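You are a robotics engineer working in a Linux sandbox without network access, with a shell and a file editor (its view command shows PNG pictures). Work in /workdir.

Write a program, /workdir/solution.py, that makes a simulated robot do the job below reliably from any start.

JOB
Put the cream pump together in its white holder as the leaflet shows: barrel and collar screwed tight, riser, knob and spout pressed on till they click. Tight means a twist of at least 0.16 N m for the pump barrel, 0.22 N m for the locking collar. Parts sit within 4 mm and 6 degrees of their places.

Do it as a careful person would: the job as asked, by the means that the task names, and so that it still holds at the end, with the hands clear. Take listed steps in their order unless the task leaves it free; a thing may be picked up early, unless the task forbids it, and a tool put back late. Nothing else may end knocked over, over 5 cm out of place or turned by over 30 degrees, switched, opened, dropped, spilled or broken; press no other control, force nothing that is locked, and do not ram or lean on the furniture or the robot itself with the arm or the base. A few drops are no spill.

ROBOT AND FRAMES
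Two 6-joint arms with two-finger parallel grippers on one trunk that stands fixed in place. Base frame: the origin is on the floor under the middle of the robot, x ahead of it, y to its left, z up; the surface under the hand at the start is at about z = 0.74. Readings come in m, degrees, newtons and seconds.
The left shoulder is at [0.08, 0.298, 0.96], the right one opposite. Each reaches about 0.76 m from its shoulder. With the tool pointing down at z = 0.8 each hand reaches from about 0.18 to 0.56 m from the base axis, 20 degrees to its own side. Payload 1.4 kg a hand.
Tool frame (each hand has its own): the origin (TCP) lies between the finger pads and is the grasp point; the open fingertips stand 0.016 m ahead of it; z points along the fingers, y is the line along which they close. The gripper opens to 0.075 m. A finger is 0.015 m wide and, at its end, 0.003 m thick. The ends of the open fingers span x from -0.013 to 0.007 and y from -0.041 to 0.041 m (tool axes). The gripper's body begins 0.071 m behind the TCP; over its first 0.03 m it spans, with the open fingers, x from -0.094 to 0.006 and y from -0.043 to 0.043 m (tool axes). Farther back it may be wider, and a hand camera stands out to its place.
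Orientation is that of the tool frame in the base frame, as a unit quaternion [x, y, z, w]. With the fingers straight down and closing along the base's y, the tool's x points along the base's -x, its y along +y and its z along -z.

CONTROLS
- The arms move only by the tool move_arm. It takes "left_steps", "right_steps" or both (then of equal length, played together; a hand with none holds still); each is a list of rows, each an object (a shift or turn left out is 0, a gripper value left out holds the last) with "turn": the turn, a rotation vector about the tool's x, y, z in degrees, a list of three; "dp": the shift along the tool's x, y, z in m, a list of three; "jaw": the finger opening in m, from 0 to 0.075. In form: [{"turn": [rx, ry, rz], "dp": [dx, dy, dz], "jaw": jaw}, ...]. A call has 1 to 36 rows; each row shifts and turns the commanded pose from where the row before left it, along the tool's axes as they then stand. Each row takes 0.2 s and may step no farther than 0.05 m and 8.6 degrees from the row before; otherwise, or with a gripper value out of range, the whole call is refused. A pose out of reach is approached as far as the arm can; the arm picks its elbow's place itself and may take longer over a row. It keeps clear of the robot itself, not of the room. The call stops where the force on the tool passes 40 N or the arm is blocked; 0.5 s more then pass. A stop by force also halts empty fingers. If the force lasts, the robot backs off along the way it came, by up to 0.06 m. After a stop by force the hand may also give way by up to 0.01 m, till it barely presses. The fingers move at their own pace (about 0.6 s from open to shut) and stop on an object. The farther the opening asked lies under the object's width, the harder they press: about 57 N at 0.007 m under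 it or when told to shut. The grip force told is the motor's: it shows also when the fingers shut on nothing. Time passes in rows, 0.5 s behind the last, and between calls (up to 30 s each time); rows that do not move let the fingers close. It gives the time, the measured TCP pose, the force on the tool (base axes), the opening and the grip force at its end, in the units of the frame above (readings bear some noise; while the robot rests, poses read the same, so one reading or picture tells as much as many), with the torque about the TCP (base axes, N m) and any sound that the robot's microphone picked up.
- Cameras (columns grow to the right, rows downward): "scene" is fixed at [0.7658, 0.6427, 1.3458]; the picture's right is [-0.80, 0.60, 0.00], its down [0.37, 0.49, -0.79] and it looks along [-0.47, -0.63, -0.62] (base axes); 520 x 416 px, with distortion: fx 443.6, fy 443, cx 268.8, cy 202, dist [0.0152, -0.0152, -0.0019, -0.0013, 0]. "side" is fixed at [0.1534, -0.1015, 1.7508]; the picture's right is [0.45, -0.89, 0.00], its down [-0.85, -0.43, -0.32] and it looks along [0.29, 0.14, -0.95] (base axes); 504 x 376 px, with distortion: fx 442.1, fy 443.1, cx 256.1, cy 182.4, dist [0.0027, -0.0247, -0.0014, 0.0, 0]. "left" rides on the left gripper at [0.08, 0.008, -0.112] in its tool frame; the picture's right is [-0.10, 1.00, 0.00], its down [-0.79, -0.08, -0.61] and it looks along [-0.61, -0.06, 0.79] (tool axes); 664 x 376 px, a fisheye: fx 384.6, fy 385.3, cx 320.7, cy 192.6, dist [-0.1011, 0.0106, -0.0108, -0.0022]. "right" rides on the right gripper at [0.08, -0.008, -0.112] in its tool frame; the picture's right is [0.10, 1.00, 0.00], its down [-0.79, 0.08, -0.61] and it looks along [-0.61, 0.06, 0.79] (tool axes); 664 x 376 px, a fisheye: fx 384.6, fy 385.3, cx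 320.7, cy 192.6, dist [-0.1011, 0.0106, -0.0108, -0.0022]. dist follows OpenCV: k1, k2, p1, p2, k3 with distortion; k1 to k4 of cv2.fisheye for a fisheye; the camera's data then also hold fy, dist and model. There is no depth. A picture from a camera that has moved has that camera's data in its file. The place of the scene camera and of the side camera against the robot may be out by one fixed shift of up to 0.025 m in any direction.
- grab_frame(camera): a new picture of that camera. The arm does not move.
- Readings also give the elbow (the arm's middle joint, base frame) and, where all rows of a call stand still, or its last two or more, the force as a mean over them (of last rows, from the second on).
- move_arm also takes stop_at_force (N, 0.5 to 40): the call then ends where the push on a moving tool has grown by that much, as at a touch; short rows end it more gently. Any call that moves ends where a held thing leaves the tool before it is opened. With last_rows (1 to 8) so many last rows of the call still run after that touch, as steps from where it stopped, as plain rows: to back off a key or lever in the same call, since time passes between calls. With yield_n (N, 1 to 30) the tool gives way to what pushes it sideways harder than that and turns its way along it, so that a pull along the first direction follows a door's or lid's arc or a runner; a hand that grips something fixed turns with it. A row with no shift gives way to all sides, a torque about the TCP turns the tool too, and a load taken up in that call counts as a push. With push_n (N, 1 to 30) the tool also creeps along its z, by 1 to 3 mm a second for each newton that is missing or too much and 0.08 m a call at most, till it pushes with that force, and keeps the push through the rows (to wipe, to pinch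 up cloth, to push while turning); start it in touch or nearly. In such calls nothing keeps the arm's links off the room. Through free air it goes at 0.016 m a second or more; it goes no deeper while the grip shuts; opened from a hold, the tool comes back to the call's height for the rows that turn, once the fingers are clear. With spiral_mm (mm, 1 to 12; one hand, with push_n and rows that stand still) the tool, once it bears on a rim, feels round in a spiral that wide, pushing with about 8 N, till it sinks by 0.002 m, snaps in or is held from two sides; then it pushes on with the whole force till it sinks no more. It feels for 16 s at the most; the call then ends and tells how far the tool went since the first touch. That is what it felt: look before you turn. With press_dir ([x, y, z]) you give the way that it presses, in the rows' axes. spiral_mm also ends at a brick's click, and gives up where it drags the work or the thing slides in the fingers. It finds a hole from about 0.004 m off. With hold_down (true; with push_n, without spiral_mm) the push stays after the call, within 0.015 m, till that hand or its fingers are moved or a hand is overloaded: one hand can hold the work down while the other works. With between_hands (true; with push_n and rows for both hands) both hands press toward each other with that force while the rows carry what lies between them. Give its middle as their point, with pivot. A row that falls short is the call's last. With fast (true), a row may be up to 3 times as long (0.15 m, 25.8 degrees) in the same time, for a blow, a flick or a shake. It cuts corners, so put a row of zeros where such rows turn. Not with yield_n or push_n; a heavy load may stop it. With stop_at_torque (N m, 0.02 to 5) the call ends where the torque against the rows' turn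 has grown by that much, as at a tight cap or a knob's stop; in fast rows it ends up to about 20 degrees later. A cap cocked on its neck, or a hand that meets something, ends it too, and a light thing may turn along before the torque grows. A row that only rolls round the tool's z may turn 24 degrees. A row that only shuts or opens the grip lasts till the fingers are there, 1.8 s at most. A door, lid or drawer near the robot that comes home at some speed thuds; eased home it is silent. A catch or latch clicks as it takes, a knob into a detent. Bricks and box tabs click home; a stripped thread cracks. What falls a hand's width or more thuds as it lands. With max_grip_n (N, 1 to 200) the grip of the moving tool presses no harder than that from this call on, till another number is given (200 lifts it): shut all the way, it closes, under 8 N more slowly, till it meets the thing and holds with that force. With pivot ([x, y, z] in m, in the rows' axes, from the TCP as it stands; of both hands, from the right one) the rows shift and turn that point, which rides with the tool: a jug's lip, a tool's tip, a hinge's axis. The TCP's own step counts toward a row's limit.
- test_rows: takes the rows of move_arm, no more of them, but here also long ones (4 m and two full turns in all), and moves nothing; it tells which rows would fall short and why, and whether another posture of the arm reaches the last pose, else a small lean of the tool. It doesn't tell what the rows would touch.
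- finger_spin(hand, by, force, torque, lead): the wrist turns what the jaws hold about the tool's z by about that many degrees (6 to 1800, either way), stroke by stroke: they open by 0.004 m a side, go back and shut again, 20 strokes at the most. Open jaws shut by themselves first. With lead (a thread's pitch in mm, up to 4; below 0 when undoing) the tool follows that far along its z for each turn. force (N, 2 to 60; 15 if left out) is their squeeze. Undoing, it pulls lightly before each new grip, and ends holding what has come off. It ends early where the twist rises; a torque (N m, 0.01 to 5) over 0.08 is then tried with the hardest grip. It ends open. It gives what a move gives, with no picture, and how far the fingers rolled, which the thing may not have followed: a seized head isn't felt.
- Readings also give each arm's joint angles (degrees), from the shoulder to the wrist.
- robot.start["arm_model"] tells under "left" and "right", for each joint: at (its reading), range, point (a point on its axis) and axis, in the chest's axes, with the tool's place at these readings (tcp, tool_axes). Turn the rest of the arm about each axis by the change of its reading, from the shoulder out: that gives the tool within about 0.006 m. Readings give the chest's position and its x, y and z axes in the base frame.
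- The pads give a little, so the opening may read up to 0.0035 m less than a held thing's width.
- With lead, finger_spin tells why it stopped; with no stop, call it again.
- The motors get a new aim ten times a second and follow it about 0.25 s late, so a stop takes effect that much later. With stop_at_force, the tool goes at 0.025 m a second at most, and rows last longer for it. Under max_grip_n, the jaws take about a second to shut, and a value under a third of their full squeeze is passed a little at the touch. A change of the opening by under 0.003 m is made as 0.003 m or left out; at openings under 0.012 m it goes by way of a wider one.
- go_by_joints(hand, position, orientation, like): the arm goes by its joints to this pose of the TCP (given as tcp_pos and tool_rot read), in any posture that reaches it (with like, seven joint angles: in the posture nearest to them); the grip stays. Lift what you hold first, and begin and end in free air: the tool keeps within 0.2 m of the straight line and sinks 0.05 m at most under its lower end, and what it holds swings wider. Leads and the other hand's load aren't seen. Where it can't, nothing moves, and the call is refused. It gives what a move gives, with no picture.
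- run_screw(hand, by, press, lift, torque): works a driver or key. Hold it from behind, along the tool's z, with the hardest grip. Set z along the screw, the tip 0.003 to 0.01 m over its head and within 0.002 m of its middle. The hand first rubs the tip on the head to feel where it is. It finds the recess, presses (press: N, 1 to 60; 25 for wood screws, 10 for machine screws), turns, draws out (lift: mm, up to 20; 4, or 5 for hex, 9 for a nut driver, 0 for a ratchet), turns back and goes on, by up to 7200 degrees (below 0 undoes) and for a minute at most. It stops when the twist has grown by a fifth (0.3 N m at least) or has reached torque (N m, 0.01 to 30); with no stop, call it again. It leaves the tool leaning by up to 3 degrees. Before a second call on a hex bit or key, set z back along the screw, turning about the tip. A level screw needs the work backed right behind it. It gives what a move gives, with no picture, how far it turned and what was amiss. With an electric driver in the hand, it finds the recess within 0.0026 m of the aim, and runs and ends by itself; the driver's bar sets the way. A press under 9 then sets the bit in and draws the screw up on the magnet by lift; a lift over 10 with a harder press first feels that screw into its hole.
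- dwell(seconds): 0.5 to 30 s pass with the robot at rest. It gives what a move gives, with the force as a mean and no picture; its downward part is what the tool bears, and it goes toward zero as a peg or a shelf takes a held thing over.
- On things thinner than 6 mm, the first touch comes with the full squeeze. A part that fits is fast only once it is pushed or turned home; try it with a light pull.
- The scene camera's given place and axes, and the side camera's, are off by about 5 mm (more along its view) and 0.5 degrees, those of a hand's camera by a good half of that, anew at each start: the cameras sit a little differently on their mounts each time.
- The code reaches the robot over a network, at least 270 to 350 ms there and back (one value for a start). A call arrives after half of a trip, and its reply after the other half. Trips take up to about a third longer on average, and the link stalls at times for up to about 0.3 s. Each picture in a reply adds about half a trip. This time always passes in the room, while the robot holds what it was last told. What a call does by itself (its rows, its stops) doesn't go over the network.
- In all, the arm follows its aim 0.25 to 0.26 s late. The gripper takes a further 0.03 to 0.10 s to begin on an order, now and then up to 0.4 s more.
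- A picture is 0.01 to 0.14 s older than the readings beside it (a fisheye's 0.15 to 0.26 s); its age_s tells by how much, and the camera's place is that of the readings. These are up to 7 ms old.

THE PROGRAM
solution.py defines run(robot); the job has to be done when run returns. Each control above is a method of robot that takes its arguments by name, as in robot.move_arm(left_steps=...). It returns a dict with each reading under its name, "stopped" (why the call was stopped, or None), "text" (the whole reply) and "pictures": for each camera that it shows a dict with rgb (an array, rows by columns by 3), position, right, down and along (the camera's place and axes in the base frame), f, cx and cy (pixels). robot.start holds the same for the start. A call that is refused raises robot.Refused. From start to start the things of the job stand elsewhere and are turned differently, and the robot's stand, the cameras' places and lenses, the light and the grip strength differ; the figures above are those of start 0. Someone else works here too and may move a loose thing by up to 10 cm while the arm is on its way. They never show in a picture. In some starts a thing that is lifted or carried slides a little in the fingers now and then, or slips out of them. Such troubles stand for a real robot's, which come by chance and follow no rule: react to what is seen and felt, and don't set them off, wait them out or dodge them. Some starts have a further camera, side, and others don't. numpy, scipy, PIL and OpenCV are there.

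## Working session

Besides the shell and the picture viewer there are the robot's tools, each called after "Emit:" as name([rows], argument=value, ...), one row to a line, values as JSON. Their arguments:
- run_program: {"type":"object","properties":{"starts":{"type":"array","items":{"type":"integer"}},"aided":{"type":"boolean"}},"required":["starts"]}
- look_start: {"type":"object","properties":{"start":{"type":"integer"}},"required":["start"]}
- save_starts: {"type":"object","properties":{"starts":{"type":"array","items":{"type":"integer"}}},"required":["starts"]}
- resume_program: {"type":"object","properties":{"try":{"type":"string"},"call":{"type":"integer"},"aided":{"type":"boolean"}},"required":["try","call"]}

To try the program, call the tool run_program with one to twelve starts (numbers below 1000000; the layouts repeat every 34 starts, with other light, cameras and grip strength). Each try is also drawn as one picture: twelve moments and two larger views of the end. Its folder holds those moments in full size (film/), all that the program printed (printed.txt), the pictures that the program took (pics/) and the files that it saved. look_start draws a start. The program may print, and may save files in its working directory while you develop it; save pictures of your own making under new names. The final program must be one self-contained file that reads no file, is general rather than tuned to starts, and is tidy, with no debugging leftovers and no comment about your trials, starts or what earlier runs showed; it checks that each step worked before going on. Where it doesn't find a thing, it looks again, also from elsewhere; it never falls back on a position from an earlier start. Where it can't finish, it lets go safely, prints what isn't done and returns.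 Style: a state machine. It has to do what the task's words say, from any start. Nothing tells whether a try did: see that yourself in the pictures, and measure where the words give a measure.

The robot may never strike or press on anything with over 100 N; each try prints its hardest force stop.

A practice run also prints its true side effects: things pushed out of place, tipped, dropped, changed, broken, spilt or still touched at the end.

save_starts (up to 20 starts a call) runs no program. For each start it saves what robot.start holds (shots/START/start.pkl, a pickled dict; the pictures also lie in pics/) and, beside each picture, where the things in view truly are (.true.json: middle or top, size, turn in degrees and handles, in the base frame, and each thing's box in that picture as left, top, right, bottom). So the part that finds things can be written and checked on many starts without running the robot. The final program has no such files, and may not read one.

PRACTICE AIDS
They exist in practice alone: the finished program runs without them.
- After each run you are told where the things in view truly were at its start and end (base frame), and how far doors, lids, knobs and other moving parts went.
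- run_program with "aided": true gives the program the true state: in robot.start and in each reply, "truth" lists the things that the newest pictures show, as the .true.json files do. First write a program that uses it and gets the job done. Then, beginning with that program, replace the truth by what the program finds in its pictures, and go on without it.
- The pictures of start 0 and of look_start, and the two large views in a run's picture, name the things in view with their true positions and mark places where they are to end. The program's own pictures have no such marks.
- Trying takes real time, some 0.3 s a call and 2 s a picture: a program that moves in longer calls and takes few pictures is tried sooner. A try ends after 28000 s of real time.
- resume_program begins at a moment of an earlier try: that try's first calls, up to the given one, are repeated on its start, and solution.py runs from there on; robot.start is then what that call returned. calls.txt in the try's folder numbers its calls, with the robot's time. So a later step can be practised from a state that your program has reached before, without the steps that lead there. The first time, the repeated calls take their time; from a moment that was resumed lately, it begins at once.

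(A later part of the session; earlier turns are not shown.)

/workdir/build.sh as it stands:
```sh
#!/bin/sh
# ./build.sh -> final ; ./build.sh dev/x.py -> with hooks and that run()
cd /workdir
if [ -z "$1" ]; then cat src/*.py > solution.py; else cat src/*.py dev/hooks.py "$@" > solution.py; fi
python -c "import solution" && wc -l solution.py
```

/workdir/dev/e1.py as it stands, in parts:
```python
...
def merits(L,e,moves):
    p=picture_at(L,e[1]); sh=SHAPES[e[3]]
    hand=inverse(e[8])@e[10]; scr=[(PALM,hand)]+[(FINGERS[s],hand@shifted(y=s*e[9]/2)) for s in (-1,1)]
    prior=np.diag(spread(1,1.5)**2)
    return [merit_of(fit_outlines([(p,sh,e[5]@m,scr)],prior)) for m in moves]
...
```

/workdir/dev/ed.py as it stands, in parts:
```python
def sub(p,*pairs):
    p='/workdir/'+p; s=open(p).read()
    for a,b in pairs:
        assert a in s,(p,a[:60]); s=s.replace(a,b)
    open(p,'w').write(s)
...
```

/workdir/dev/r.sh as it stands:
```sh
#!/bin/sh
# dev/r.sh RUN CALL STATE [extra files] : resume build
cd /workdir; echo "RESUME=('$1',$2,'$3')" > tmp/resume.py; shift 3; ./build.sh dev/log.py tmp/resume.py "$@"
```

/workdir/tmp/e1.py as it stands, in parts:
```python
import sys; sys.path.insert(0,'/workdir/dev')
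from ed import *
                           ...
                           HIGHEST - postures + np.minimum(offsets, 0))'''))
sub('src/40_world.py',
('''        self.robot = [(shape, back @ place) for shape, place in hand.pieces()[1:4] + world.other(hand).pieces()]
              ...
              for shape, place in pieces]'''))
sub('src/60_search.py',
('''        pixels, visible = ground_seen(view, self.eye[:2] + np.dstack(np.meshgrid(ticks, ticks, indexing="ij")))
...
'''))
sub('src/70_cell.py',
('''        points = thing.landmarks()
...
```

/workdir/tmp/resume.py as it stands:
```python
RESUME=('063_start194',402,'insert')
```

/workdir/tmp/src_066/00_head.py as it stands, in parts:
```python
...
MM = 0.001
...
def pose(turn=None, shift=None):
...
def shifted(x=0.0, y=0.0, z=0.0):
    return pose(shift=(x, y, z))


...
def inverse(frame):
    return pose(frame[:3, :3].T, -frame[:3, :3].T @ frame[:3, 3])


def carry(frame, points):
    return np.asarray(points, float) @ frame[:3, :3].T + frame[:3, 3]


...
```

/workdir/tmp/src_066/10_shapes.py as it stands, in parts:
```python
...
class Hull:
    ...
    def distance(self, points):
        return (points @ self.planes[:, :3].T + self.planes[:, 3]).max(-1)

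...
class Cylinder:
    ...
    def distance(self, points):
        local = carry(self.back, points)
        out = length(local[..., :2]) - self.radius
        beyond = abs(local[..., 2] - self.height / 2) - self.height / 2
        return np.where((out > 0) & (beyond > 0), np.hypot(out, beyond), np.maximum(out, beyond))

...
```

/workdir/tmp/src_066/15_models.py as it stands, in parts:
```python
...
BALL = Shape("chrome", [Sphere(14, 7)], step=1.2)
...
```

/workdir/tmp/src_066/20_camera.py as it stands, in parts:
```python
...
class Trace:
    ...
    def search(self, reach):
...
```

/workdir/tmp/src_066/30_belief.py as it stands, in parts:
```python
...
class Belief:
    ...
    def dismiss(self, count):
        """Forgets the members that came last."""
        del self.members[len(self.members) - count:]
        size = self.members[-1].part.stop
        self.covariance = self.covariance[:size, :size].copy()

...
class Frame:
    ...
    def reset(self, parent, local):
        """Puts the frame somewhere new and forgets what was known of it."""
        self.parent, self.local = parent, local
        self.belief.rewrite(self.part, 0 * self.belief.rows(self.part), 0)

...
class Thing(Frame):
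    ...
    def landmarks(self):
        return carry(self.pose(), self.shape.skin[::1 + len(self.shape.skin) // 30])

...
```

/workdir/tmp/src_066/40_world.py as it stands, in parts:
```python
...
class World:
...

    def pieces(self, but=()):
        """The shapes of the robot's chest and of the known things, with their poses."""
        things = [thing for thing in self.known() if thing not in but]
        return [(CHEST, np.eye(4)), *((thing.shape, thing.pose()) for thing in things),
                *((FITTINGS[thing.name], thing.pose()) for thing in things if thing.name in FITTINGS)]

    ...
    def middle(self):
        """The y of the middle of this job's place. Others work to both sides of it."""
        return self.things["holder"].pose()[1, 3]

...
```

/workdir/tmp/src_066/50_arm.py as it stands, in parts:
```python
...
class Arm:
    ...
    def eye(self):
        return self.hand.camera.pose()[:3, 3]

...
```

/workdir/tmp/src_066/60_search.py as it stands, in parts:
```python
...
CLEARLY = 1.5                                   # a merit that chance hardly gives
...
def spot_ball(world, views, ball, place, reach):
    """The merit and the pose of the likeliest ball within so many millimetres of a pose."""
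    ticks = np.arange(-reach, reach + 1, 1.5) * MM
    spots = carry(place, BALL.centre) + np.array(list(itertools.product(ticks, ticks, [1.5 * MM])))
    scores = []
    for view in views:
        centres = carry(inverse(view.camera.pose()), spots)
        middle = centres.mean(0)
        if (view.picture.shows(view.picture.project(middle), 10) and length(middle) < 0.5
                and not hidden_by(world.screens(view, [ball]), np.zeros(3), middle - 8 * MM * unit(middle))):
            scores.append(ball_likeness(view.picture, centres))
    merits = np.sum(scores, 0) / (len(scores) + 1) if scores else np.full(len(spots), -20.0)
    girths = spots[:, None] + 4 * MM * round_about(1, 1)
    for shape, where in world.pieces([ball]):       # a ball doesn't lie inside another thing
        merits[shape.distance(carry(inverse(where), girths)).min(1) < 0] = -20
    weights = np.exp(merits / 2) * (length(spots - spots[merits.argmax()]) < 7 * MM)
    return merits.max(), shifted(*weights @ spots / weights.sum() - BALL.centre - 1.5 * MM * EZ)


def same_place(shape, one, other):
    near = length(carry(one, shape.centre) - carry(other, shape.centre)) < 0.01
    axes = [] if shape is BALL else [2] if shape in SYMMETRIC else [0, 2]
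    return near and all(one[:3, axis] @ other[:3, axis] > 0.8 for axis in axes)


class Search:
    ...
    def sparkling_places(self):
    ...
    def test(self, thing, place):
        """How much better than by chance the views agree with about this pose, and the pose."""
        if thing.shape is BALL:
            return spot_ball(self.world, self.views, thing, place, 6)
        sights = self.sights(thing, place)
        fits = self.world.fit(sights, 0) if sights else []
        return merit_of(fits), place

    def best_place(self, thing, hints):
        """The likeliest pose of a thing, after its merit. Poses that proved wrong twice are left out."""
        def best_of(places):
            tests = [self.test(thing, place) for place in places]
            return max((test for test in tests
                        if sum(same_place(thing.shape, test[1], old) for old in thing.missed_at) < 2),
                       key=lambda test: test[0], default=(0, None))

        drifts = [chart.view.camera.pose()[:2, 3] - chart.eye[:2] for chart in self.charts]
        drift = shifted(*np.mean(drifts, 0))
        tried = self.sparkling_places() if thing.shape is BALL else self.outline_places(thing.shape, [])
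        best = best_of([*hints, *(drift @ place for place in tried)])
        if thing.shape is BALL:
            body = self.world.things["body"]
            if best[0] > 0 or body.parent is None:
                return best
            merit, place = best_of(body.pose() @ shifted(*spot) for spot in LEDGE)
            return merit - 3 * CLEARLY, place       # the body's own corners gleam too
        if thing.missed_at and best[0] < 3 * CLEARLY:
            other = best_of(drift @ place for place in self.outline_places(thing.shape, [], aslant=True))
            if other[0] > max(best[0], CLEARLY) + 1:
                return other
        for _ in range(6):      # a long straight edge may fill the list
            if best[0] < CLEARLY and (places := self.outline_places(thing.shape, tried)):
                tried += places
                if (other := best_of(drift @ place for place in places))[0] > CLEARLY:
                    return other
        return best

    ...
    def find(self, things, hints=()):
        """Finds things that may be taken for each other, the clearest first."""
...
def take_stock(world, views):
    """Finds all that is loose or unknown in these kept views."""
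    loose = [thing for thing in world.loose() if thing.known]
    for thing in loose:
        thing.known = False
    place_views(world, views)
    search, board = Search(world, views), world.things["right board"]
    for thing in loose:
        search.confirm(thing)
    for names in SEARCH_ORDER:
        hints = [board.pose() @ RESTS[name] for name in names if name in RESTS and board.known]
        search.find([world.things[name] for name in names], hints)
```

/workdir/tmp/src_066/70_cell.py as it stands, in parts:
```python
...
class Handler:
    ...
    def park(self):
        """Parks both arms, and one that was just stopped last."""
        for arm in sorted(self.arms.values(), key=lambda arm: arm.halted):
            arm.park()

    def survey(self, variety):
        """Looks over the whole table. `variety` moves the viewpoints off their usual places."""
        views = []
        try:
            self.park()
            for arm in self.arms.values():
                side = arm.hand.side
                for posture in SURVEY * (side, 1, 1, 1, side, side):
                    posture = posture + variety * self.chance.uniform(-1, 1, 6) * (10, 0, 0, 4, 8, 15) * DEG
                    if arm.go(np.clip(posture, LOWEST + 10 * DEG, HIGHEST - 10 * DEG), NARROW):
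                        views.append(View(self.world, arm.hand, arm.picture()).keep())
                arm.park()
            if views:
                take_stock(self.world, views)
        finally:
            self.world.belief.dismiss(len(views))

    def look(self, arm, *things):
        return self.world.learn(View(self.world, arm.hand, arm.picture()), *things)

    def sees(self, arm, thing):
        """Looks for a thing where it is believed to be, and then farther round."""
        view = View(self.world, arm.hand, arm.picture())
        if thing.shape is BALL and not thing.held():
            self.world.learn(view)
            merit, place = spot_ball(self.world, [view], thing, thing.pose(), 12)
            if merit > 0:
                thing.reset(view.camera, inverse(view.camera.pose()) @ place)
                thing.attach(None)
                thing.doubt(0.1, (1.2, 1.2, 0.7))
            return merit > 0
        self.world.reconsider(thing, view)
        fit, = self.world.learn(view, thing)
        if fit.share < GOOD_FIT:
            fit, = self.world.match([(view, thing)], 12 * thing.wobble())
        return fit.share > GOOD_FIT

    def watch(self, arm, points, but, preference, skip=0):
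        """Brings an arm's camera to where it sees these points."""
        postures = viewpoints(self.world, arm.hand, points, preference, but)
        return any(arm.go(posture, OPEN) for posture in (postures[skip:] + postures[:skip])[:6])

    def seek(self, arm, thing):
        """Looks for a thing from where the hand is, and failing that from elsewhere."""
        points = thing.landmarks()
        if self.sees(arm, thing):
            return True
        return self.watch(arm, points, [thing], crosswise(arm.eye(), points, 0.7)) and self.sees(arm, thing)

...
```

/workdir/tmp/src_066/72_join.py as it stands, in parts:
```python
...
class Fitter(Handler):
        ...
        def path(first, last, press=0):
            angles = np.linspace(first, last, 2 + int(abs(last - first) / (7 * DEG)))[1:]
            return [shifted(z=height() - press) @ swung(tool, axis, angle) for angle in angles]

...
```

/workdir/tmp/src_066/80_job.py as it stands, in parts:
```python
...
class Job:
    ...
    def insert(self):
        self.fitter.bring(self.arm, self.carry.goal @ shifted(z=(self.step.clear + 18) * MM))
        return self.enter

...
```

Emit:
run_program(starts=[195,192,155,131,199,203,205,201], aided=true)

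```text
start 195: the program ran to its end; ended at 369 s after 116 calls; force stops 0; side effects: none; picture: runs/067_start195/film.png
truly, at the start (base frame, m): valve body middle [0.347, 0.403, 0.76], turned -87.0 degrees; valve ball middle [0.442, 0.075, 0.755], turned 1.0 degrees; valve ball middle [0.446, 0.167, 0.755], turned 117.0 degrees; return spring middle [0.545, -0.036, 0.767], turned 177.0 degrees; pump plunger middle [0.216, 0.105, 0.777], turned -93.0 degrees; cover plate middle [0.243, -0.057, 0.746], turned 105.0 degrees; pump barrel middle [0.51, 0.266, 0.76], turned 158.0 degrees; riser tube middle [0.489, -0.303, 0.808], turned -97.0 degrees; locking collar middle [0.242, -0.295, 0.75], turned 45.0 degrees; pump knob middle [0.393, -0.239, 0.76], turned 135.0 degrees; pump spout middle [0.481, -0.378, 0.779], turned -97.0 degrees; drying board middle [0.348, 0.195, 0.752], turned -90.0 degrees; drying board middle [0.439, -0.298, 0.76], turned -97.0 degrees; red plug middle [0.284, 0.508, 0.747], turned -90.0 degrees; green plug middle [0.2, 0.508, 0.747], turned -90.0 degrees; leaflet middle [0.686, 0.008, 0.873], turned -91.0 degrees
truly, at the end (base frame, m): valve body middle [0.347, 0.403, 0.76], turned -87.0 degrees; valve ball middle [0.442, 0.075, 0.755], turned 1.0 degrees; valve ball middle [0.446, 0.167, 0.755], turned 117.0 degrees; return spring middle [0.545, -0.036, 0.767], turned 177.0 degrees; pump plunger middle [0.216, 0.105, 0.777], turned -93.0 degrees; cover plate middle [0.243, -0.057, 0.746], turned 105.0 degrees; pump barrel middle [0.51, 0.266, 0.76], turned 158.0 degrees; riser tube middle [0.489, -0.303, 0.808], turned -97.0 degrees; locking collar middle [0.242, -0.295, 0.75], turned 45.0 degrees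; pump knob middle [0.393, -0.239, 0.76], turned 135.0 degrees; pump spout middle [0.481, -0.378, 0.779], turned -97.0 degrees; green plug middle [0.2, 0.508, 0.747], turned -90.0 degrees; red plug middle [0.284, 0.508, 0.747], turned -90.0 degrees; blue plug middle [0.242, 0.578, 0.747], turned -90.0 degrees; yellow plug middle [0.326, 0.578, 0.747], turned -90.0 degrees; drying board middle [0.439, -0.298, 0.76], turned -97.0 degrees
449,170 k1 4.4>7.3/9.1 | 443,76 k3 -0.4>5.6/6.2 | 431,-115 k27 -4.7>1.8/0.4 | 353,-62 k4 -6.3>-5.1/-3.9 | 350,-119 k30 -6.7>-0.6/-0.2 | 369,1 k15 -6.8>-2.6/-3.4 | 410,2 k13 -7.2>-4.6/-3.9 | 368,-39 k7 -7.3>-1.5/-0.3

start 192: the program ran to its end; ended at 259 s after 83 calls; force stops 0; side effects: none; picture: runs/067_start192/film.png
truly, at the start (base frame, m): valve body middle [0.622, 0.433, 0.76], turned -37.0 degrees; valve ball middle [0.451, 0.302, 0.755], turned 5.0 degrees; valve ball middle [0.544, 0.338, 0.755], turned 125.0 degrees; return spring middle [0.312, 0.105, 0.767], turned 136.0 degrees; pump plunger middle [0.364, 0.359, 0.785], turned -28.0 degrees; cover plate middle [0.368, -0.002, 0.746], turned 44.0 degrees; pump barrel middle [0.626, 0.047, 0.761], turned -28.0 degrees; riser tube middle [0.498, -0.2, 0.808], turned -90.0 degrees; locking collar middle [0.385, 0.118, 0.75], turned -30.0 degrees; pump knob middle [0.65, -0.336, 0.752], turned -17.0 degrees; pump spout middle [0.499, -0.275, 0.779], turned -90.0 degrees; drying board middle [0.448, 0.295, 0.752], turned -90.0 degrees; drying board middle [0.448, -0.2, 0.76], turned -90.0 degrees; yellow price ticket middle [0.45, -0.679, 0.77], turned -90.0 degrees; lane divider middle [0.548, -0.679, 0.769], turned -90.0 degrees; green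 price ticket middle [0.45, -0.742, 0.77], turned -90.0 degrees
truly, at the end (base frame, m): valve body middle [0.622, 0.433, 0.76], turned -37.0 degrees; valve ball middle [0.451, 0.302, 0.755], turned 5.0 degrees; valve ball middle [0.544, 0.338, 0.755], turned 125.0 degrees; return spring middle [0.312, 0.105, 0.767], turned 136.0 degrees; pump plunger middle [0.364, 0.359, 0.785], turned -28.0 degrees; cover plate middle [0.368, -0.002, 0.746], turned 44.0 degrees; pump barrel middle [0.626, 0.047, 0.761], turned -28.0 degrees; riser tube middle [0.498, -0.2, 0.808], turned -90.0 degrees; locking collar middle [0.385, 0.118, 0.75], turned -30.0 degrees; pump knob middle [0.65, -0.336, 0.752], turned -17.0 degrees; pump spout middle [0.499, -0.275, 0.779], turned -90.0 degrees; green plug middle [0.3, 0.608, 0.747], turned -90.0 degrees; red plug middle [0.384, 0.608, 0.747], turned -90.0 degrees; blue plug middle [0.342, 0.678, 0.747], turned -90.0 degrees; yellow price ticket middle [0.45, -0.679, 0.77], turned -90.0 degrees; drying board middle [0.448, 0.295, 0.752], turned -90.0 degrees
453,302 k0 10.1>11.0/9.8 | 547,339 k1 3.7>8.6/6.3 | 530,-15 k11 -5.5>1.0/1.7 | 453,34 k2 -6.0>-2.7/-1.0 | 492,122 k22 -7.0>-2.9/-1.7 | 452,-12 k21 -7.2>-2.7/-1.9 | 470,99 k4 -7.5>-0.2/-3.0 | 532,120 k17 -7.8>1.2/-4.5

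start 155: the program ran to its end; ended at 300 s after 85 calls; force stops 0; side effects: none; picture: runs/067_start155/film.png
truly, at the start (base frame, m): valve body middle [0.337, 0.347, 0.767], turned 8.0 degrees; valve ball middle [0.56, 0.136, 0.747], turned 46.0 degrees; valve ball middle [0.451, 0.092, 0.747], turned -3.0 degrees; return spring middle [0.498, 0.414, 0.767], turned -136.0 degrees; pump plunger middle [0.633, 0.276, 0.777], turned 2.0 degrees; cover plate middle [0.605, 0.003, 0.746], turned 93.0 degrees; pump barrel middle [0.351, 0.242, 0.768], turned 52.0 degrees; riser tube middle [0.494, -0.236, 0.808], turned -91.0 degrees; locking collar middle [0.594, -0.228, 0.75], turned 158.0 degrees; pump knob middle [0.29, -0.33, 0.752], turned -69.0 degrees; pump spout middle [0.493, -0.311, 0.779], turned -91.0 degrees; drying board middle [0.448, 0.245, 0.752], turned -90.0 degrees; drying board middle [0.444, -0.236, 0.76], turned -91.0 degrees; green plug middle [0.3, 0.558, 0.747], turned -90.0 degrees; red plug middle [0.384, 0.558, 0.747], turned -90.0 degrees
truly, at the end (base frame, m): valve body middle [0.337, 0.347, 0.767], turned 8.0 degrees; valve ball middle [0.56, 0.136, 0.747], turned 46.0 degrees; valve ball middle [0.451, 0.092, 0.747], turned -3.0 degrees; return spring middle [0.498, 0.414, 0.767], turned -136.0 degrees; pump plunger middle [0.633, 0.276, 0.777], turned 2.0 degrees; cover plate middle [0.605, 0.003, 0.746], turned 93.0 degrees; pump barrel middle [0.351, 0.242, 0.768], turned 52.0 degrees; riser tube middle [0.494, -0.236, 0.808], turned -91.0 degrees; locking collar middle [0.594, -0.228, 0.75], turned 158.0 degrees; pump knob middle [0.29, -0.33, 0.752], turned -69.0 degrees; pump spout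 middle [0.493, -0.311, 0.779], turned -91.0 degrees; green plug middle [0.3, 0.558, 0.747], turned -90.0 degrees; red plug middle [0.384, 0.558, 0.747], turned -90.0 degrees; blue plug middle [0.342, 0.628, 0.747], turned -90.0 degrees; yellow plug middle [0.426, 0.628, 0.747], turned -90.0 degrees; drying board middle [0.448, 0.245, 0.752], turned -90.0 degrees
559,138 k1 1.2>4.1/3.5 | 451,92 k0 0.7>4.5/7.4 | 778,-217 k25 -0.1>-8.9/-2.8 | 532,-64 k2 -5.6>0.8/0.2 | 532,72 k16 -7.6>-0.9/-0.5 | 453,-60 k20 -8.2>-2.5/-3.2 | 510,50 k4 -8.5>-5.5/-4.4 | 454,-14 k6 -8.5>-4.0/-1.6

start 131: the program ran to its end; ended at 265 s after 81 calls; force stops 0; side effects: none; picture: runs/067_start131/film.png
truly, at the start (base frame, m): valve body middle [0.437, 0.408, 0.767], turned -119.0 degrees; valve ball middle [0.628, 0.19, 0.747], turned -167.0 degrees; valve ball middle [0.524, 0.245, 0.755], turned 34.0 degrees; return spring middle [0.417, 0.215, 0.775], turned 10.0 degrees; pump plunger middle [0.382, 0.27, 0.785], turned 33.0 degrees; cover plate middle [0.533, -0.193, 0.754], turned 20.0 degrees; pump barrel middle [0.367, 0.129, 0.764], turned -161.0 degrees; riser tube middle [0.527, -0.285, 0.808], turned -94.0 degrees; locking collar middle [0.365, -0.364, 0.757], turned -54.0 degrees; pump knob middle [0.621, -0.072, 0.752], turned -82.0 degrees; pump spout middle [0.522, -0.36, 0.779], turned -94.0 degrees; drying board middle [0.462, 0.254, 0.752], turned -109.0 degrees; drying board middle [0.477, -0.282, 0.76], turned -94.0 degrees; yellow price ticket middle [0.5, -0.729, 0.77], turned -90.0 degrees; green plug middle [0.35, 0.558, 0.747], turned -90.0 degrees; red plug middle [0.434, 0.558, 0.747], turned -90.0 degrees
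truly, at the end (base frame, m): valve body middle [0.437, 0.408, 0.767], turned -119.0 degrees; valve ball middle [0.628, 0.19, 0.747], turned -167.0 degrees; valve ball middle [0.524, 0.245, 0.755], turned 34.0 degrees; return spring middle [0.417, 0.215, 0.775], turned 10.0 degrees; pump plunger middle [0.382, 0.27, 0.785], turned 33.0 degrees; cover plate middle [0.533, -0.193, 0.754], turned 20.0 degrees; pump barrel middle [0.367, 0.129, 0.764], turned -161.0 degrees; riser tube middle [0.527, -0.285, 0.808], turned -94.0 degrees; locking collar middle [0.365, -0.364, 0.757], turned -54.0 degrees; pump knob middle [0.621, -0.072, 0.752], turned -82.0 degrees; pump spout middle [0.522, -0.36, 0.779], turned -94.0 degrees; green plug middle [0.35, 0.558, 0.747], turned -90.0 degrees; red plug middle [0.434, 0.558, 0.747], turned -90.0 degrees; blue plug middle [0.392, 0.628, 0.747], turned -90.0 degrees; drying board middle [0.477, -0.282, 0.76], turned -94.0 degrees; yellow plug middle [0.476, 0.628, 0.747], turned -90.0 degrees
530,246 k1 6.6>7.8/7.7 | 630,191 k0 1.0>7.8/7.4 | 463,387 k18 -0.1>-2.7/-0.2 | 396,147 k16 -3.6>-2.3/-1.9 | 504,-60 k21 -4.1>-0.3/-2.2 | 495,-68 k11 -5.4>-6.1/1.1 | 577,-59 k2 -5.4>-0.2/2.1 | 340,169 k14 -5.6>-5.3/-1.9

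start 199: the program ran to its end; ended at 275 s after 83 calls; force stops 0; side effects: none; picture: runs/067_start199/film.png
truly, at the start (base frame, m): valve body middle [0.437, 0.408, 0.767], turned -119.0 degrees; valve ball middle [0.628, 0.19, 0.747], turned -167.0 degrees; valve ball middle [0.524, 0.245, 0.755], turned 34.0 degrees; return spring middle [0.417, 0.215, 0.775], turned 10.0 degrees; pump plunger middle [0.382, 0.27, 0.785], turned 33.0 degrees; cover plate middle [0.533, -0.193, 0.754], turned 20.0 degrees; pump barrel middle [0.367, 0.129, 0.764], turned -161.0 degrees; riser tube middle [0.527, -0.285, 0.808], turned -94.0 degrees; locking collar middle [0.365, -0.364, 0.757], turned -54.0 degrees; pump knob middle [0.621, -0.072, 0.752], turned -82.0 degrees; pump spout middle [0.522, -0.36, 0.779], turned -94.0 degrees; green plug middle [0.35, 0.558, 0.747], turned -90.0 degrees; blue plug middle [0.392, 0.628, 0.747], turned -90.0 degrees; red plug middle [0.434, 0.558, 0.747], turned -90.0 degrees; yellow plug middle [0.476, 0.628, 0.747], turned -90.0 degrees; drying board middle [0.477, -0.282, 0.76], turned -94.0 degrees
truly, at the end (base frame, m): valve body middle [0.437, 0.408, 0.767], turned -119.0 degrees; valve ball middle [0.628, 0.19, 0.747], turned -167.0 degrees; valve ball middle [0.524, 0.245, 0.755], turned 34.0 degrees; return spring middle [0.417, 0.215, 0.775], turned 10.0 degrees; pump plunger middle [0.382, 0.27, 0.785], turned 33.0 degrees; cover plate middle [0.533, -0.193, 0.754], turned 20.0 degrees; pump barrel middle [0.367, 0.129, 0.764], turned -161.0 degrees; riser tube middle [0.527, -0.285, 0.808], turned -94.0 degrees; locking collar middle [0.365, -0.364, 0.757], turned -54.0 degrees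; pump knob middle [0.621, -0.072, 0.752], turned -82.0 degrees; pump spout middle [0.522, -0.36, 0.779], turned -94.0 degrees; green plug middle [0.35, 0.558, 0.747], turned -90.0 degrees; red plug middle [0.434, 0.558, 0.747], turned -90.0 degrees; blue plug middle [0.392, 0.628, 0.747], turned -90.0 degrees; drying board middle [0.477, -0.282, 0.76], turned -94.0 degrees; yellow plug middle [0.476, 0.628, 0.747], turned -90.0 degrees
529,248 k0 9.2>7.7/8.2 | 629,194 k1 4.0>5.8/9.2 | 395,152 k23 -5.0>-0.9/-2.7 | 502,-56 k22 -5.2>-2.1/-0.5 | 339,171 k15 -6.0>-5.1/-3.5 | 510,78 k8 -6.5>-4.7/-3.3 | 497,75 k2 -7.4>-2.6/-1.9 | 503,-9 k4 -7.9>-5.5/-2.7

start 203: the program ran to its end; ended at 277 s after 83 calls; force stops 0; side effects: none; picture: runs/067_start203/film.png
truly, at the start (base frame, m): valve body middle [0.272, 0.116, 0.76], turned 89.0 degrees; valve ball middle [0.49, 0.055, 0.747], turned 9.0 degrees; valve ball middle [0.55, 0.008, 0.747], turned 125.0 degrees; return spring middle [0.341, 0.02, 0.767], turned -35.0 degrees; pump plunger middle [0.571, -0.044, 0.777], turned -151.0 degrees; cover plate middle [0.316, -0.114, 0.746], turned 109.0 degrees; pump barrel middle [0.41, 0.344, 0.768], turned -36.0 degrees; riser tube middle [0.421, -0.323, 0.808], turned -89.0 degrees; locking collar middle [0.533, -0.259, 0.75], turned 96.0 degrees; pump knob middle [0.343, -0.439, 0.76], turned -53.0 degrees; pump spout middle [0.423, -0.398, 0.779], turned -89.0 degrees; drying board middle [0.371, -0.323, 0.76], turned -89.0 degrees; drying board middle [0.439, 0.231, 0.752], turned -94.0 degrees; leaflet middle [0.728, -0.019, 0.873], turned -85.0 degrees
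truly, at the end (base frame, m): valve body middle [0.272, 0.116, 0.76], turned 89.0 degrees; valve ball middle [0.49, 0.055, 0.747], turned 9.0 degrees; valve ball middle [0.55, 0.008, 0.747], turned 125.0 degrees; return spring middle [0.341, 0.02, 0.767], turned -35.0 degrees; pump plunger middle [0.571, -0.044, 0.777], turned -151.0 degrees; cover plate middle [0.316, -0.114, 0.746], turned 109.0 degrees; pump barrel middle [0.41, 0.344, 0.768], turned -36.0 degrees; riser tube middle [0.421, -0.323, 0.808], turned -89.0 degrees; locking collar middle [0.533, -0.259, 0.75], turned 96.0 degrees; pump knob middle [0.343, -0.439, 0.76], turned -53.0 degrees; pump spout middle [0.423, -0.398, 0.779], turned -89.0 degrees; green plug middle [0.25, 0.508, 0.747], turned -90.0 degrees; red plug middle [0.334, 0.508, 0.747], turned -90.0 degrees; blue plug middle [0.292, 0.578, 0.747], turned -90.0 degrees; yellow plug middle [0.376, 0.578, 0.747], turned -90.0 degrees; drying board middle [0.371, -0.323, 0.76], turned -89.0 degrees
487,59 k0 6.5>7.6/8.9 | 547,11 k1 6.2>8.3/7.5 | 478,-104 k14 -5.9>1.3/-2.3 | 394,-112 k8 -6.7>-2.9/-1.8 | 401,-60 k18 -7.5>-4.6/-1.8 | 458,-37 k4 -8.2>-3.2/-4.4 | 450,-94 k12 -8.2>-4.4/-2.5 | 417,3 k19 -8.6>-2.5/-4.1

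start 205: the program ran to its end; ended at 251 s after 82 calls; force stops 0; side effects: none; picture: runs/067_start205/film.png
truly, at the start (base frame, m): valve body middle [0.315, 0.19, 0.766], turned -165.0 degrees; valve ball middle [0.352, 0.359, 0.755], turned -92.0 degrees; valve ball middle [0.297, 0.274, 0.747], turned -29.0 degrees; return spring middle [0.452, 0.234, 0.775], turned 152.0 degrees; pump plunger middle [0.657, 0.212, 0.777], turned 141.0 degrees; cover plate middle [0.358, -0.433, 0.751], turned -155.0 degrees; pump barrel middle [0.347, -0.005, 0.76], turned -97.0 degrees; riser tube middle [0.476, -0.263, 0.808], turned -87.0 degrees; locking collar middle [0.389, -0.105, 0.75], turned 8.0 degrees; pump knob middle [0.437, -0.177, 0.76], turned -9.0 degrees; pump spout middle [0.48, -0.338, 0.779], turned -87.0 degrees; drying board middle [0.441, 0.262, 0.752], turned -88.0 degrees; drying board middle [0.426, -0.266, 0.76], turned -87.0 degrees; yellow price ticket middle [0.45, -0.729, 0.77], turned -90.0 degrees; green plug middle [0.3, 0.558, 0.747], turned -90.0 degrees; red plug middle [0.384, 0.558, 0.747], turned -90.0 degrees
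truly, at the end (base frame, m): valve body middle [0.315, 0.19, 0.766], turned -165.0 degrees; valve ball middle [0.352, 0.359, 0.755], turned -92.0 degrees; valve ball middle [0.297, 0.274, 0.747], turned -29.0 degrees; return spring middle [0.452, 0.234, 0.775], turned 152.0 degrees; pump plunger middle [0.657, 0.212, 0.777], turned 141.0 degrees; cover plate middle [0.358, -0.433, 0.751], turned -155.0 degrees; pump barrel middle [0.347, -0.005, 0.76], turned -97.0 degrees; riser tube middle [0.476, -0.263, 0.808], turned -87.0 degrees; locking collar middle [0.389, -0.105, 0.75], turned 8.0 degrees; pump knob middle [0.437, -0.177, 0.76], turned -9.0 degrees; pump spout middle [0.48, -0.338, 0.779], turned -87.0 degrees; green plug middle [0.3, 0.558, 0.747], turned -90.0 degrees; red plug middle [0.384, 0.558, 0.747], turned -90.0 degrees; blue plug middle [0.342, 0.628, 0.747], turned -90.0 degrees; yellow plug middle [0.426, 0.628, 0.747], turned -90.0 degrees; drying board middle [0.426, -0.266, 0.76], turned -87.0 degrees
297,275 k1 9.2>8.6/9.6 | 352,362 k0 9.1>11.1/12.1 | 530,-60 k23 -3.1>-0.5/1.5 | 340,162 k22 -3.8>-2.6/-0.9 | 453,-62 k15 -5.7>-1.6/1.7 | 453,-13 k2 -5.9>-5.1/-1.5 | 445,-68 k14 -6.2>-2.4/0.6 | 474,-70 k26 -6.9>-5.9/-4.9

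start 201: the program ran to its end; ended at 270 s after 82 calls; force stops 0; side effects: none; picture: runs/067_start201/film.png
truly, at the start (base frame, m): valve body middle [0.255, 0.203, 0.767], turned -18.0 degrees; valve ball middle [0.313, 0.028, 0.747], turned 143.0 degrees; valve ball middle [0.364, -0.054, 0.764], turned -32.0 degrees; return spring middle [0.491, -0.022, 0.767], turned -60.0 degrees; pump plunger middle [0.524, -0.142, 0.777], turned -86.0 degrees; cover plate middle [0.241, -0.167, 0.751], turned 18.0 degrees; pump barrel middle [0.254, 0.354, 0.76], turned 13.0 degrees; riser tube middle [0.374, -0.272, 0.808], turned -82.0 degrees; locking collar middle [0.269, -0.283, 0.758], turned 128.0 degrees; pump knob middle [0.421, -0.267, 0.76], turned 175.0 degrees; pump spout middle [0.385, -0.347, 0.779], turned -82.0 degrees; drying board middle [0.324, -0.279, 0.76], turned -82.0 degrees; drying board middle [0.367, 0.187, 0.752], turned -87.0 degrees; leaflet middle [0.706, -0.025, 0.873], turned -96.0 degrees
truly, at the end (base frame, m): valve body middle [0.255, 0.203, 0.767], turned -18.0 degrees; valve ball middle [0.313, 0.028, 0.747], turned 143.0 degrees; valve ball middle [0.364, -0.054, 0.764], turned -32.0 degrees; return spring middle [0.491, -0.022, 0.767], turned -60.0 degrees; pump plunger middle [0.524, -0.142, 0.777], turned -86.0 degrees; cover plate middle [0.241, -0.167, 0.751], turned 18.0 degrees; pump barrel middle [0.254, 0.354, 0.76], turned 13.0 degrees; riser tube middle [0.374, -0.272, 0.808], turned -82.0 degrees; locking collar middle [0.269, -0.283, 0.758], turned 128.0 degrees; pump knob middle [0.421, -0.267, 0.76], turned 175.0 degrees; pump spout middle [0.385, -0.347, 0.779], turned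 -82.0 degrees; red plug middle [0.284, 0.508, 0.747], turned -90.0 degrees; green plug middle [0.2, 0.508, 0.747], turned -90.0 degrees; drying board middle [0.324, -0.279, 0.76], turned -82.0 degrees; yellow price ticket middle [0.35, -0.779, 0.77], turned -90.0 degrees; drying board middle [0.367, 0.187, 0.752], turned -87.0 degrees
309,25 k0 8.1>8.3/8.1 | 361,-57 k2 6.6>5.9/7.4 | 186,-221 k14 -0.7>-5.0/-5.4 | 426,-114 k10 -3.2>1.3/0.7 | 256,238 k27 -3.8>-0.6/-2.1 | 344,-123 k5 -6.0>0.0/0.6 | 364,-2 k19 -6.2>-1.0/-1.1 | 364,-44 k3 -8.1>-2.5/-3.1
```

```bash
cd /workdir/dev && cat > /tmp/p1.py <<'EOF'
import sys; sys.path.insert(0,'/workdir/dev')
from ed import sub
sub('src/60_search.py',
("""        merits[shape.distance(carry(inverse(where), girths)).min(1) < 0] = -20
""","""        merits[shape.distance(carry(inverse(where), girths)).min(1) < 2.5 * MM * (shape is BALL)] = -20
"""),
("""    def best_place(self, thing, hints):
        \"\"\"The likeliest pose of a thing, after its merit. Poses that proved wrong twice are left out.\"\"\"
        def best_of(places):
            tests = [self.test(thing, place) for place in places]
            return max((test for test in tests
                        if sum(same_place(thing.shape, test[1], old) for old in thing.missed_at) < 2),
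                       key=lambda test: test[0], default=(0, None))

        drifts = [chart.view.camera.pose()[:2, 3] - chart.eye[:2] for chart in self.charts]
        drift = shifted(*np.mean(drifts, 0))
""","""    def ranked(self, thing, places):
        \"\"\"The tests of these poses, the best first. Poses that proved wrong twice are left out.\"\"\"
        tests = [self.test(thing, place) for place in places]
        return sorted((test for test in tests
                       if sum(same_place(thing.shape, test[1], old) for old in thing.missed_at) < 2),
                      key=lambda test: -test[0])

    def drift(self):
        \"\"\"How the cameras' poses have been corrected since the charts were drawn.\"\"\"
        drifts = [chart.view.camera.pose()[:2, 3] - chart.eye[:2] for chart in self.charts]
        return shifted(*np.mean(drifts, 0))

    def faint_places(self, ball):
        \"\"\"A few poses where a ball may lie though it doesn't show clearly.\"\"\"
        places = []
        for merit, place in self.ranked(ball, self.drift() @ np.array(self.sparkling_places())):
            if merit > -3 * CLEARLY and not any(same_place(BALL, place, other) for other in places):
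                places.append(place)
        return places[:4]

    def best_place(self, thing, hints):
        \"\"\"The likeliest pose of a thing, after its merit.\"\"\"
        def best_of(places):
            return next(iter(self.ranked(thing, places)), (0, None))

        drift = self.drift()
"""),
("""    \"\"\"Finds all that is loose or unknown in these kept views.\"\"\"
""","""    \"\"\"Finds all that is loose or unknown in these kept views. If a ball is missing, it gives the
    poses that are worth a closer look.\"\"\"
"""),
("""        search.find([world.things[name] for name in names], hints)
""","""        search.find([world.things[name] for name in names], hints)
    return search.faint_places(world.missing_ball()) if world.missing_ball() else []
"""))
sub('src/40_world.py',
("""    def pieces(self, but=()):
        \"\"\"The shapes of the robot's chest""","""    def missing_ball(self):
        return next((ball for ball in self.things.values() if ball.shape is BALL and not ball.known), None)

    def pieces(self, but=()):
        \"\"\"The shapes of the robot's chest"""))
sub('src/70_cell.py',
("""            if views:
                take_stock(self.world, views)
        finally:
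            self.world.belief.dismiss(len(views))
""","""            faint_places = take_stock(self.world, views) if views else []
        finally:
            self.world.belief.dismiss(len(views))
        for place in faint_places:
            if ball := self.world.missing_ball():
                self.inspect(ball, place)

    def inspect(self, ball, place):
        \"\"\"Looks from close by whether a missing ball lies at about this pose.\"\"\"
        arm = self.arms["left" if place[1, 3] > self.world.middle() else "right"]
        ball.reset(None, place)
        if self.watch(arm, ball.landmarks(), [ball], lambda views: 3 * (1 + views[:, 2])):
            ball.known = self.seek(arm, ball)
        arm.park()
"""),
("""            merit, place = spot_ball(self.world, [view], thing, thing.pose(), 12)
            if merit > 0:
""","""            reach, least = (12, 0) if thing.known else (6, 2 * CLEARLY)
            merit, place = spot_ball(self.world, [view], thing, thing.pose(), reach)
            if merit > least:
"""),
("""            return merit > 0
        self.world.reconsider""","""            return merit > least
        self.world.reconsider"""))
EOF
cd /workdir && python /tmp/p1.py && awk 'length>110' src/*.py; ./build.sh dev/log.py && cd dev && timeout 500 python mock.py 032_start34 2>&1 | tail -2; cat x26.py; cd ..
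```

```text
3030 solution.py
The pump is together.
032_start34 478 42s 
# stop after the present step
_adv=Job.advance
def adv(self):
    _adv(self); self.steps=[]; return self.finish
Job.advance=adv
```

```bash
cd /workdir && dev/r.sh 066_start195 187 survey dev/x26.py
```

```text
3036 solution.py
```

Emit:
resume_program(try="066_start195", call=187)

```text
start 195: the program ran to its end; ended at 790 s after 123 calls; force stops 0; side effects: none; picture: runs/068_start195/film.png
truly, at the start (base frame, m): valve body middle [0.347, 0.403, 0.76], turned -87.0 degrees; valve ball middle [0.442, 0.075, 0.755], turned 1.0 degrees; valve ball middle [0.446, 0.167, 0.755], turned 117.0 degrees; return spring middle [0.545, -0.036, 0.767], turned 177.0 degrees; pump plunger middle [0.216, 0.105, 0.777], turned -93.0 degrees; cover plate middle [0.243, -0.057, 0.746], turned 105.0 degrees; pump barrel middle [0.51, 0.266, 0.76], turned 158.0 degrees; riser tube middle [0.489, -0.303, 0.808], turned -97.0 degrees; locking collar middle [0.242, -0.295, 0.75], turned 45.0 degrees; pump knob middle [0.393, -0.239, 0.76], turned 135.0 degrees; pump spout middle [0.481, -0.378, 0.779], turned -97.0 degrees; drying board middle [0.348, 0.195, 0.752], turned -90.0 degrees; drying board middle [0.439, -0.298, 0.76], turned -97.0 degrees; red plug middle [0.284, 0.508, 0.747], turned -90.0 degrees; green plug middle [0.2, 0.508, 0.747], turned -90.0 degrees; leaflet middle [0.686, 0.008, 0.873], turned -91.0 degrees
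truly, at the end (base frame, m): valve body middle [0.388, -0.049, 0.768], turned -90.0 degrees; valve ball middle [0.387, -0.084, 0.763], turned 113.0 degrees; valve ball middle [0.387, -0.02, 0.769], turned 162.0 degrees; return spring middle [0.545, -0.036, 0.767], turned 177.0 degrees; pump plunger middle [0.216, 0.105, 0.777], turned -93.0 degrees; cover plate middle [0.243, -0.057, 0.746], turned 105.0 degrees; pump barrel middle [0.51, 0.266, 0.76], turned 158.0 degrees; riser tube middle [0.489, -0.303, 0.808], turned -97.0 degrees; locking collar middle [0.242, -0.295, 0.75], turned 45.0 degrees; pump knob middle [0.393, -0.239, 0.76], turned 135.0 degrees; pump spout middle [0.481, -0.378, 0.779], turned -97.0 degrees; green plug middle [0.2, 0.508, 0.747], turned -90.0 degrees; red plug middle [0.284, 0.508, 0.747], turned -90.0 degrees; blue plug middle [0.242, 0.578, 0.747], turned -90.0 degrees; yellow plug middle [0.326, 0.578, 0.747], turned -90.0 degrees; drying board middle [0.439, -0.298, 0.76], turned -97.0 degrees
239 Setback: missed the second ball.
307 The second ball is in place.
310 The pump is together.
```

```bash
cd /workdir && cut -c1-170 runs/068_start195/notes.txt | head -50; grep -n -i "ball" runs/066_start195/notes.txt | head -3; cat src/55_grasp.py | sed -n 1,118p
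```

```text
187 == survey second ball t=418 cpu=1 mem=97
228   < watch right True
229     look r 
230      holder [389. -49. 748.] t0 y-90
230      left board [349. 196. 744.] t0 y-90
230      right board [ 442. -300.  744.] t0 y-97
230      leaflet [696.  11. 871.] t2 y-90
230      body [389. -50. 768.] t1 y-90
230      first ball [389. -21. 768.] t1 y-90
230      second ball [443. -55. 747.] t0 y-0
230      barrel [513. 268. 761.] t91 y-22
230      riser [ 491. -305.  812.] t1 y0
230      spring [546. -37. 767.] t0 y-0
230      plunger [216. 105. 778.] t0 y-0
230      cover [245. -58. 746.] t0 y105
230      collar [ 243. -297.  749.] t1 y0
230      knob [ 394. -240.  758.] t0 y128
230      spout [ 484. -380.  780.] t2 y-97
230 == plan second ball t=573 cpu=33 mem=268
230   plan second ball [443. -55. 747.] t0 y-0 | right cost 1.3 at [0. 0. 7.] tilt 10>10 seat
230 == fetch second ball t=573 cpu=36 mem=269
232     look r 
234     look r second ball 0.38/11 second ball [441. -54. 747.] t0 y-0
237     look r second ball 0.44/10 second ball [440. -53. 747.] t0 y-0
238   > move_arm stopped in row 1 (right hand): the held thing left the tool; the commanded pose is now the measured one stopped in row 1 (right hand): the held thing lef
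239 PRINT Setback: missed the second ball.
239 == recover second ball t=591 cpu=37 mem=269
239 == survey second ball t=591 cpu=38 mem=269
278   < watch right True
279     look r 
280      holder [389. -49. 748.] t0 y-90
280      left board [349. 196. 744.] t0 y-90
280      right board [ 442. -300.  744.] t0 y-97
280      leaflet [696.  11. 871.] t2 y-90
280      body [389. -49. 768.] t0 y-90
280      first ball [389. -20. 768.] t0 y-90
280      second ball [445. -50. 747.] t0 y-0
280      barrel [514. 268. 761.] t90 y-22
280      riser [ 491. -304.  812.] t1 y-0
280      spring [548. -36. 768.] t0 y-0
280      plunger [216. 104. 777.] t0 y-0
280      cover [245. -59. 745.] t0 y105
280      collar [ 243. -297.  749.] t1 y-0
280      knob [ 394. -241.  759.] t0 y40
280      spout [ 483. -380.  780.] t2 y-97
280 == plan second ball t=736 cpu=71 mem=278
280   plan second ball [445. -50. 747.] t0 y-0 | right cost 2.0 at [0. 0. 7.] tilt 0>0 seat
280 == fetch second ball t=736 cpu=72 mem=278
282     look r 
284     look r second ball 0.55/14 second ball [443. -50. 747.] t0 y-0
8:44      first ball [449. 169. 755.] t0 y0
9:44      second ball UNKNOWN
23:81      first ball [448. 168. 755.] t0 y0
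# ---------------------------------------------------------------------------------------------
# Choosing grasps and viewpoints.
# ---------------------------------------------------------------------------------------------

@dataclass(frozen=True)
class Grip:
    """A place to hold a part by (millimetres): across one of its axes, or else anywhere round its z."""
    point: tuple
    width: float
    cost: float = 0
    across: np.ndarray = None
    forward: float = 0      # how far off the middle of the pads, toward their straight edge


GRIPS = {
    BODY: (Grip((RISER_X, 0, 33), 31.8, 0.3), Grip((8, 0, 16), 36, 0, EY),
           Grip((3, -14, 10), 20.2, 3, EZ), Grip((3, 14, 10), 20.2, 3, EZ)),
    BALL: (Grip((0, 0, 7), 14), Grip((0, 0, 7), 14, 4, forward=3)),
    BARREL: (Grip((0, 0, 70), 41.2), Grip((0, 0, 50), 41.2, 0.1), Grip((0, 0, 25), 41.2, 1.5)),
    RISER: (Grip((0, 0, 94), 22), Grip((0, 0, 65), 22, 0.1), Grip((0, 0, 35), 22, 1.5)),
    SPRING: (Grip((0, 0, 45), 24), Grip((0, 0, 32), 24, 0.3), Grip((0, 0, 14), 24, 1.5)),
    PLUNGER: (Grip((0, 0, 53), 13.9), Grip((0, 0, 40), 13.9, 0.3), Grip((0, 0, 7), 25.6, 1.5)),
    COVER: (Grip((3, 0, 8), 56.2, 0, EY), Grip((-25, 0, 8), 56.2, 0.5, EY), Grip((30, 0, 8), 56.2, 0.5, EY),
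            Grip((-52, 0, 11), 15, 4, EX)),
    COLLAR: (Grip((0, 0, 14), 49.5),),
    KNOB: (Grip((0, 0, 18), 35.3), Grip((0, 0, 7), 28.6, 4)),
    SPOUT: (Grip((0, 0, 17), 24.4), Grip((0, 0, 8), 24.4, 2),
            Grip((0, -34, 22), 10.3, 2, EX), Grip((0, -34, 22), 10.3, 2, EZ)),
}
SYMMETRIC = BALL, BARREL, RISER, SPRING, PLUNGER, COLLAR, KNOB
FINGERTIP = 16 * MM
TURNS = 24          # so many grasps in a row differ only by a turn about a round part's z


@dataclass
class Grasp:
    tool: np.ndarray        # in the part's axes
    point: np.ndarray
    width: float
    cost: float
    round: bool

    @property
    def opening(self):
        return min(self.width + 0.012, OPEN)

    @property
    def pads(self):
        return carry(self.tool, [(0, side * self.width / 2, 0.01) for side in FINGERS])

    def holds_at(self, gap):
        return -0.0045 < gap - self.width < 0.002


@lru_cache
def grasps_of(shape):
    grasps, down = [], turned(EY, np.pi)
    depths = {11: 0, 7.5: 0.2, 4.5: 0.6} if shape is not BALL else {4.5: 0, 2.5: 0.5}
    for grip, depth, pitch in itertools.product(GRIPS[shape], depths, range(-170, 181, 10)):
        point = np.array(grip.point) * MM
        lean = down @ turned(EY, pitch * DEG) @ shifted(-grip.forward * MM, 0, depth * MM - FINGERTIP)
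        is_round = grip.across is None
        frame = shifted(*point) @ swing(EY, EY if is_round else grip.across)
        grasps += [Grasp(frame @ turned(EZ, azimuth * DEG) @ lean, point, grip.width * MM,
                         grip.cost + depths[depth], is_round)
                   for azimuth in range(0, 360, 360 // TURNS if is_round else 180)]
    for grasp in grasps:        # the fingers must not shut on another feature first
        fingers = gripper(grasp.tool, grasp.width + 2 * MM)[2:]
        if shape.distance(skin_of(fingers)).min() < -1.5 * MM:
            grasp.cost = np.inf
    return grasps


def rate_grasps(hand, grasps, place, terrain, lift):
    """The cost of each grasp on a part at this pose, where the hand comes and goes from above."""
    tools = place @ np.array([grasp.tool for grasp in grasps])
    postures = hand.kinematics.solve(tools)
    leeway = np.minimum(hand.leeway(postures), hand.leeway(hand.kinematics.solve(shifted(z=lift) @ tools)))
    tilt, slope = np.arccos(np.clip(-tools[:, 2, 2], -1, 1)), abs(tools[:, 2, 1])
    fine = (leeway > 3 * DEG) & (tilt < 85 * DEG) & (slope < 0.55)
    room, openings = np.full(len(grasps), -1.0), np.array([grasp.opening for grasp in grasps])
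    for opening in np.unique(openings[fine]):
        group = fine & (openings == opening)
        room[group] = terrain.room(hand, postures[group], opening)
    shaky = 3 * np.exp((30 - postures[:, 2] / DEG) / 10)       # a stretched arm is hard to steer
    tried = sum(4 * np.exp(-(length(postures - mishap) / (20 * DEG)) ** 2) for mishap in hand.mishaps)
    cost = ((tilt / (55 * DEG)) ** 2 + 8 * slope ** 2 + 2 * np.exp(-leeway / (10 * DEG)) + shaky + tried
            + 1.5 * np.exp(-np.maximum(room, -3 * MM) / (2 * MM)) + [grasp.cost / 2 for grasp in grasps])
    return np.where(room > -1.5 * MM, cost, np.inf)


def hands_clear(one, other):
    """Whether two hands can have these grasps on one part, each with the other one open."""
    for gap, other_gap in (one.width, other.opening), (one.opening, other.width):
        points = skin_of(gripper(one.tool, gap))
        if any(shape.distance(carry(inverse(place), points)).min() < 6 * MM
               for shape, place in reversed(gripper(other.tool, other_gap))):
            return False
    return True


@lru_cache
def camera_rosette():
    """Directions to look along, each with the ways that the camera may be turned on it."""
    sights = np.array([turned(EZ, azimuth * DEG) @ turned(EY, elevation * DEG) @ pose(np.c_[-EY, -EZ, EX])
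                       for azimuth in range(0, 360, 15) for elevation in (12, 22, 35, 50, 65, 85)])
    turns = np.array([turned(EZ, spin * DEG) @ turned(EY, aside * DEG) @ turned(EX, -above * DEG)
                      for spin in range(-180, 180, 30)
                      for aside, above in ((0, 3), (0, 14), (-25, 12), (25, 12))])
    return (sights[:, None] @ turns).reshape(-1, 4, 4), sights[:, :3, 2].repeat(len(turns), 0)


def hidden_by(pieces, eye, points):
    rays = points.reshape(-1, 3) - eye
    depths = [shape.thickness(carry(inverse(place), eye), rays @ place[:3, :3], 0, 1)
              for shape, place in pieces]
    return (sum(depths, np.zeros(len(rays))) > 0).reshape(points.shape[:-1])
```

```bash
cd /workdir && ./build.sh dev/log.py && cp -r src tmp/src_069
```

```text
3030 solution.py
```

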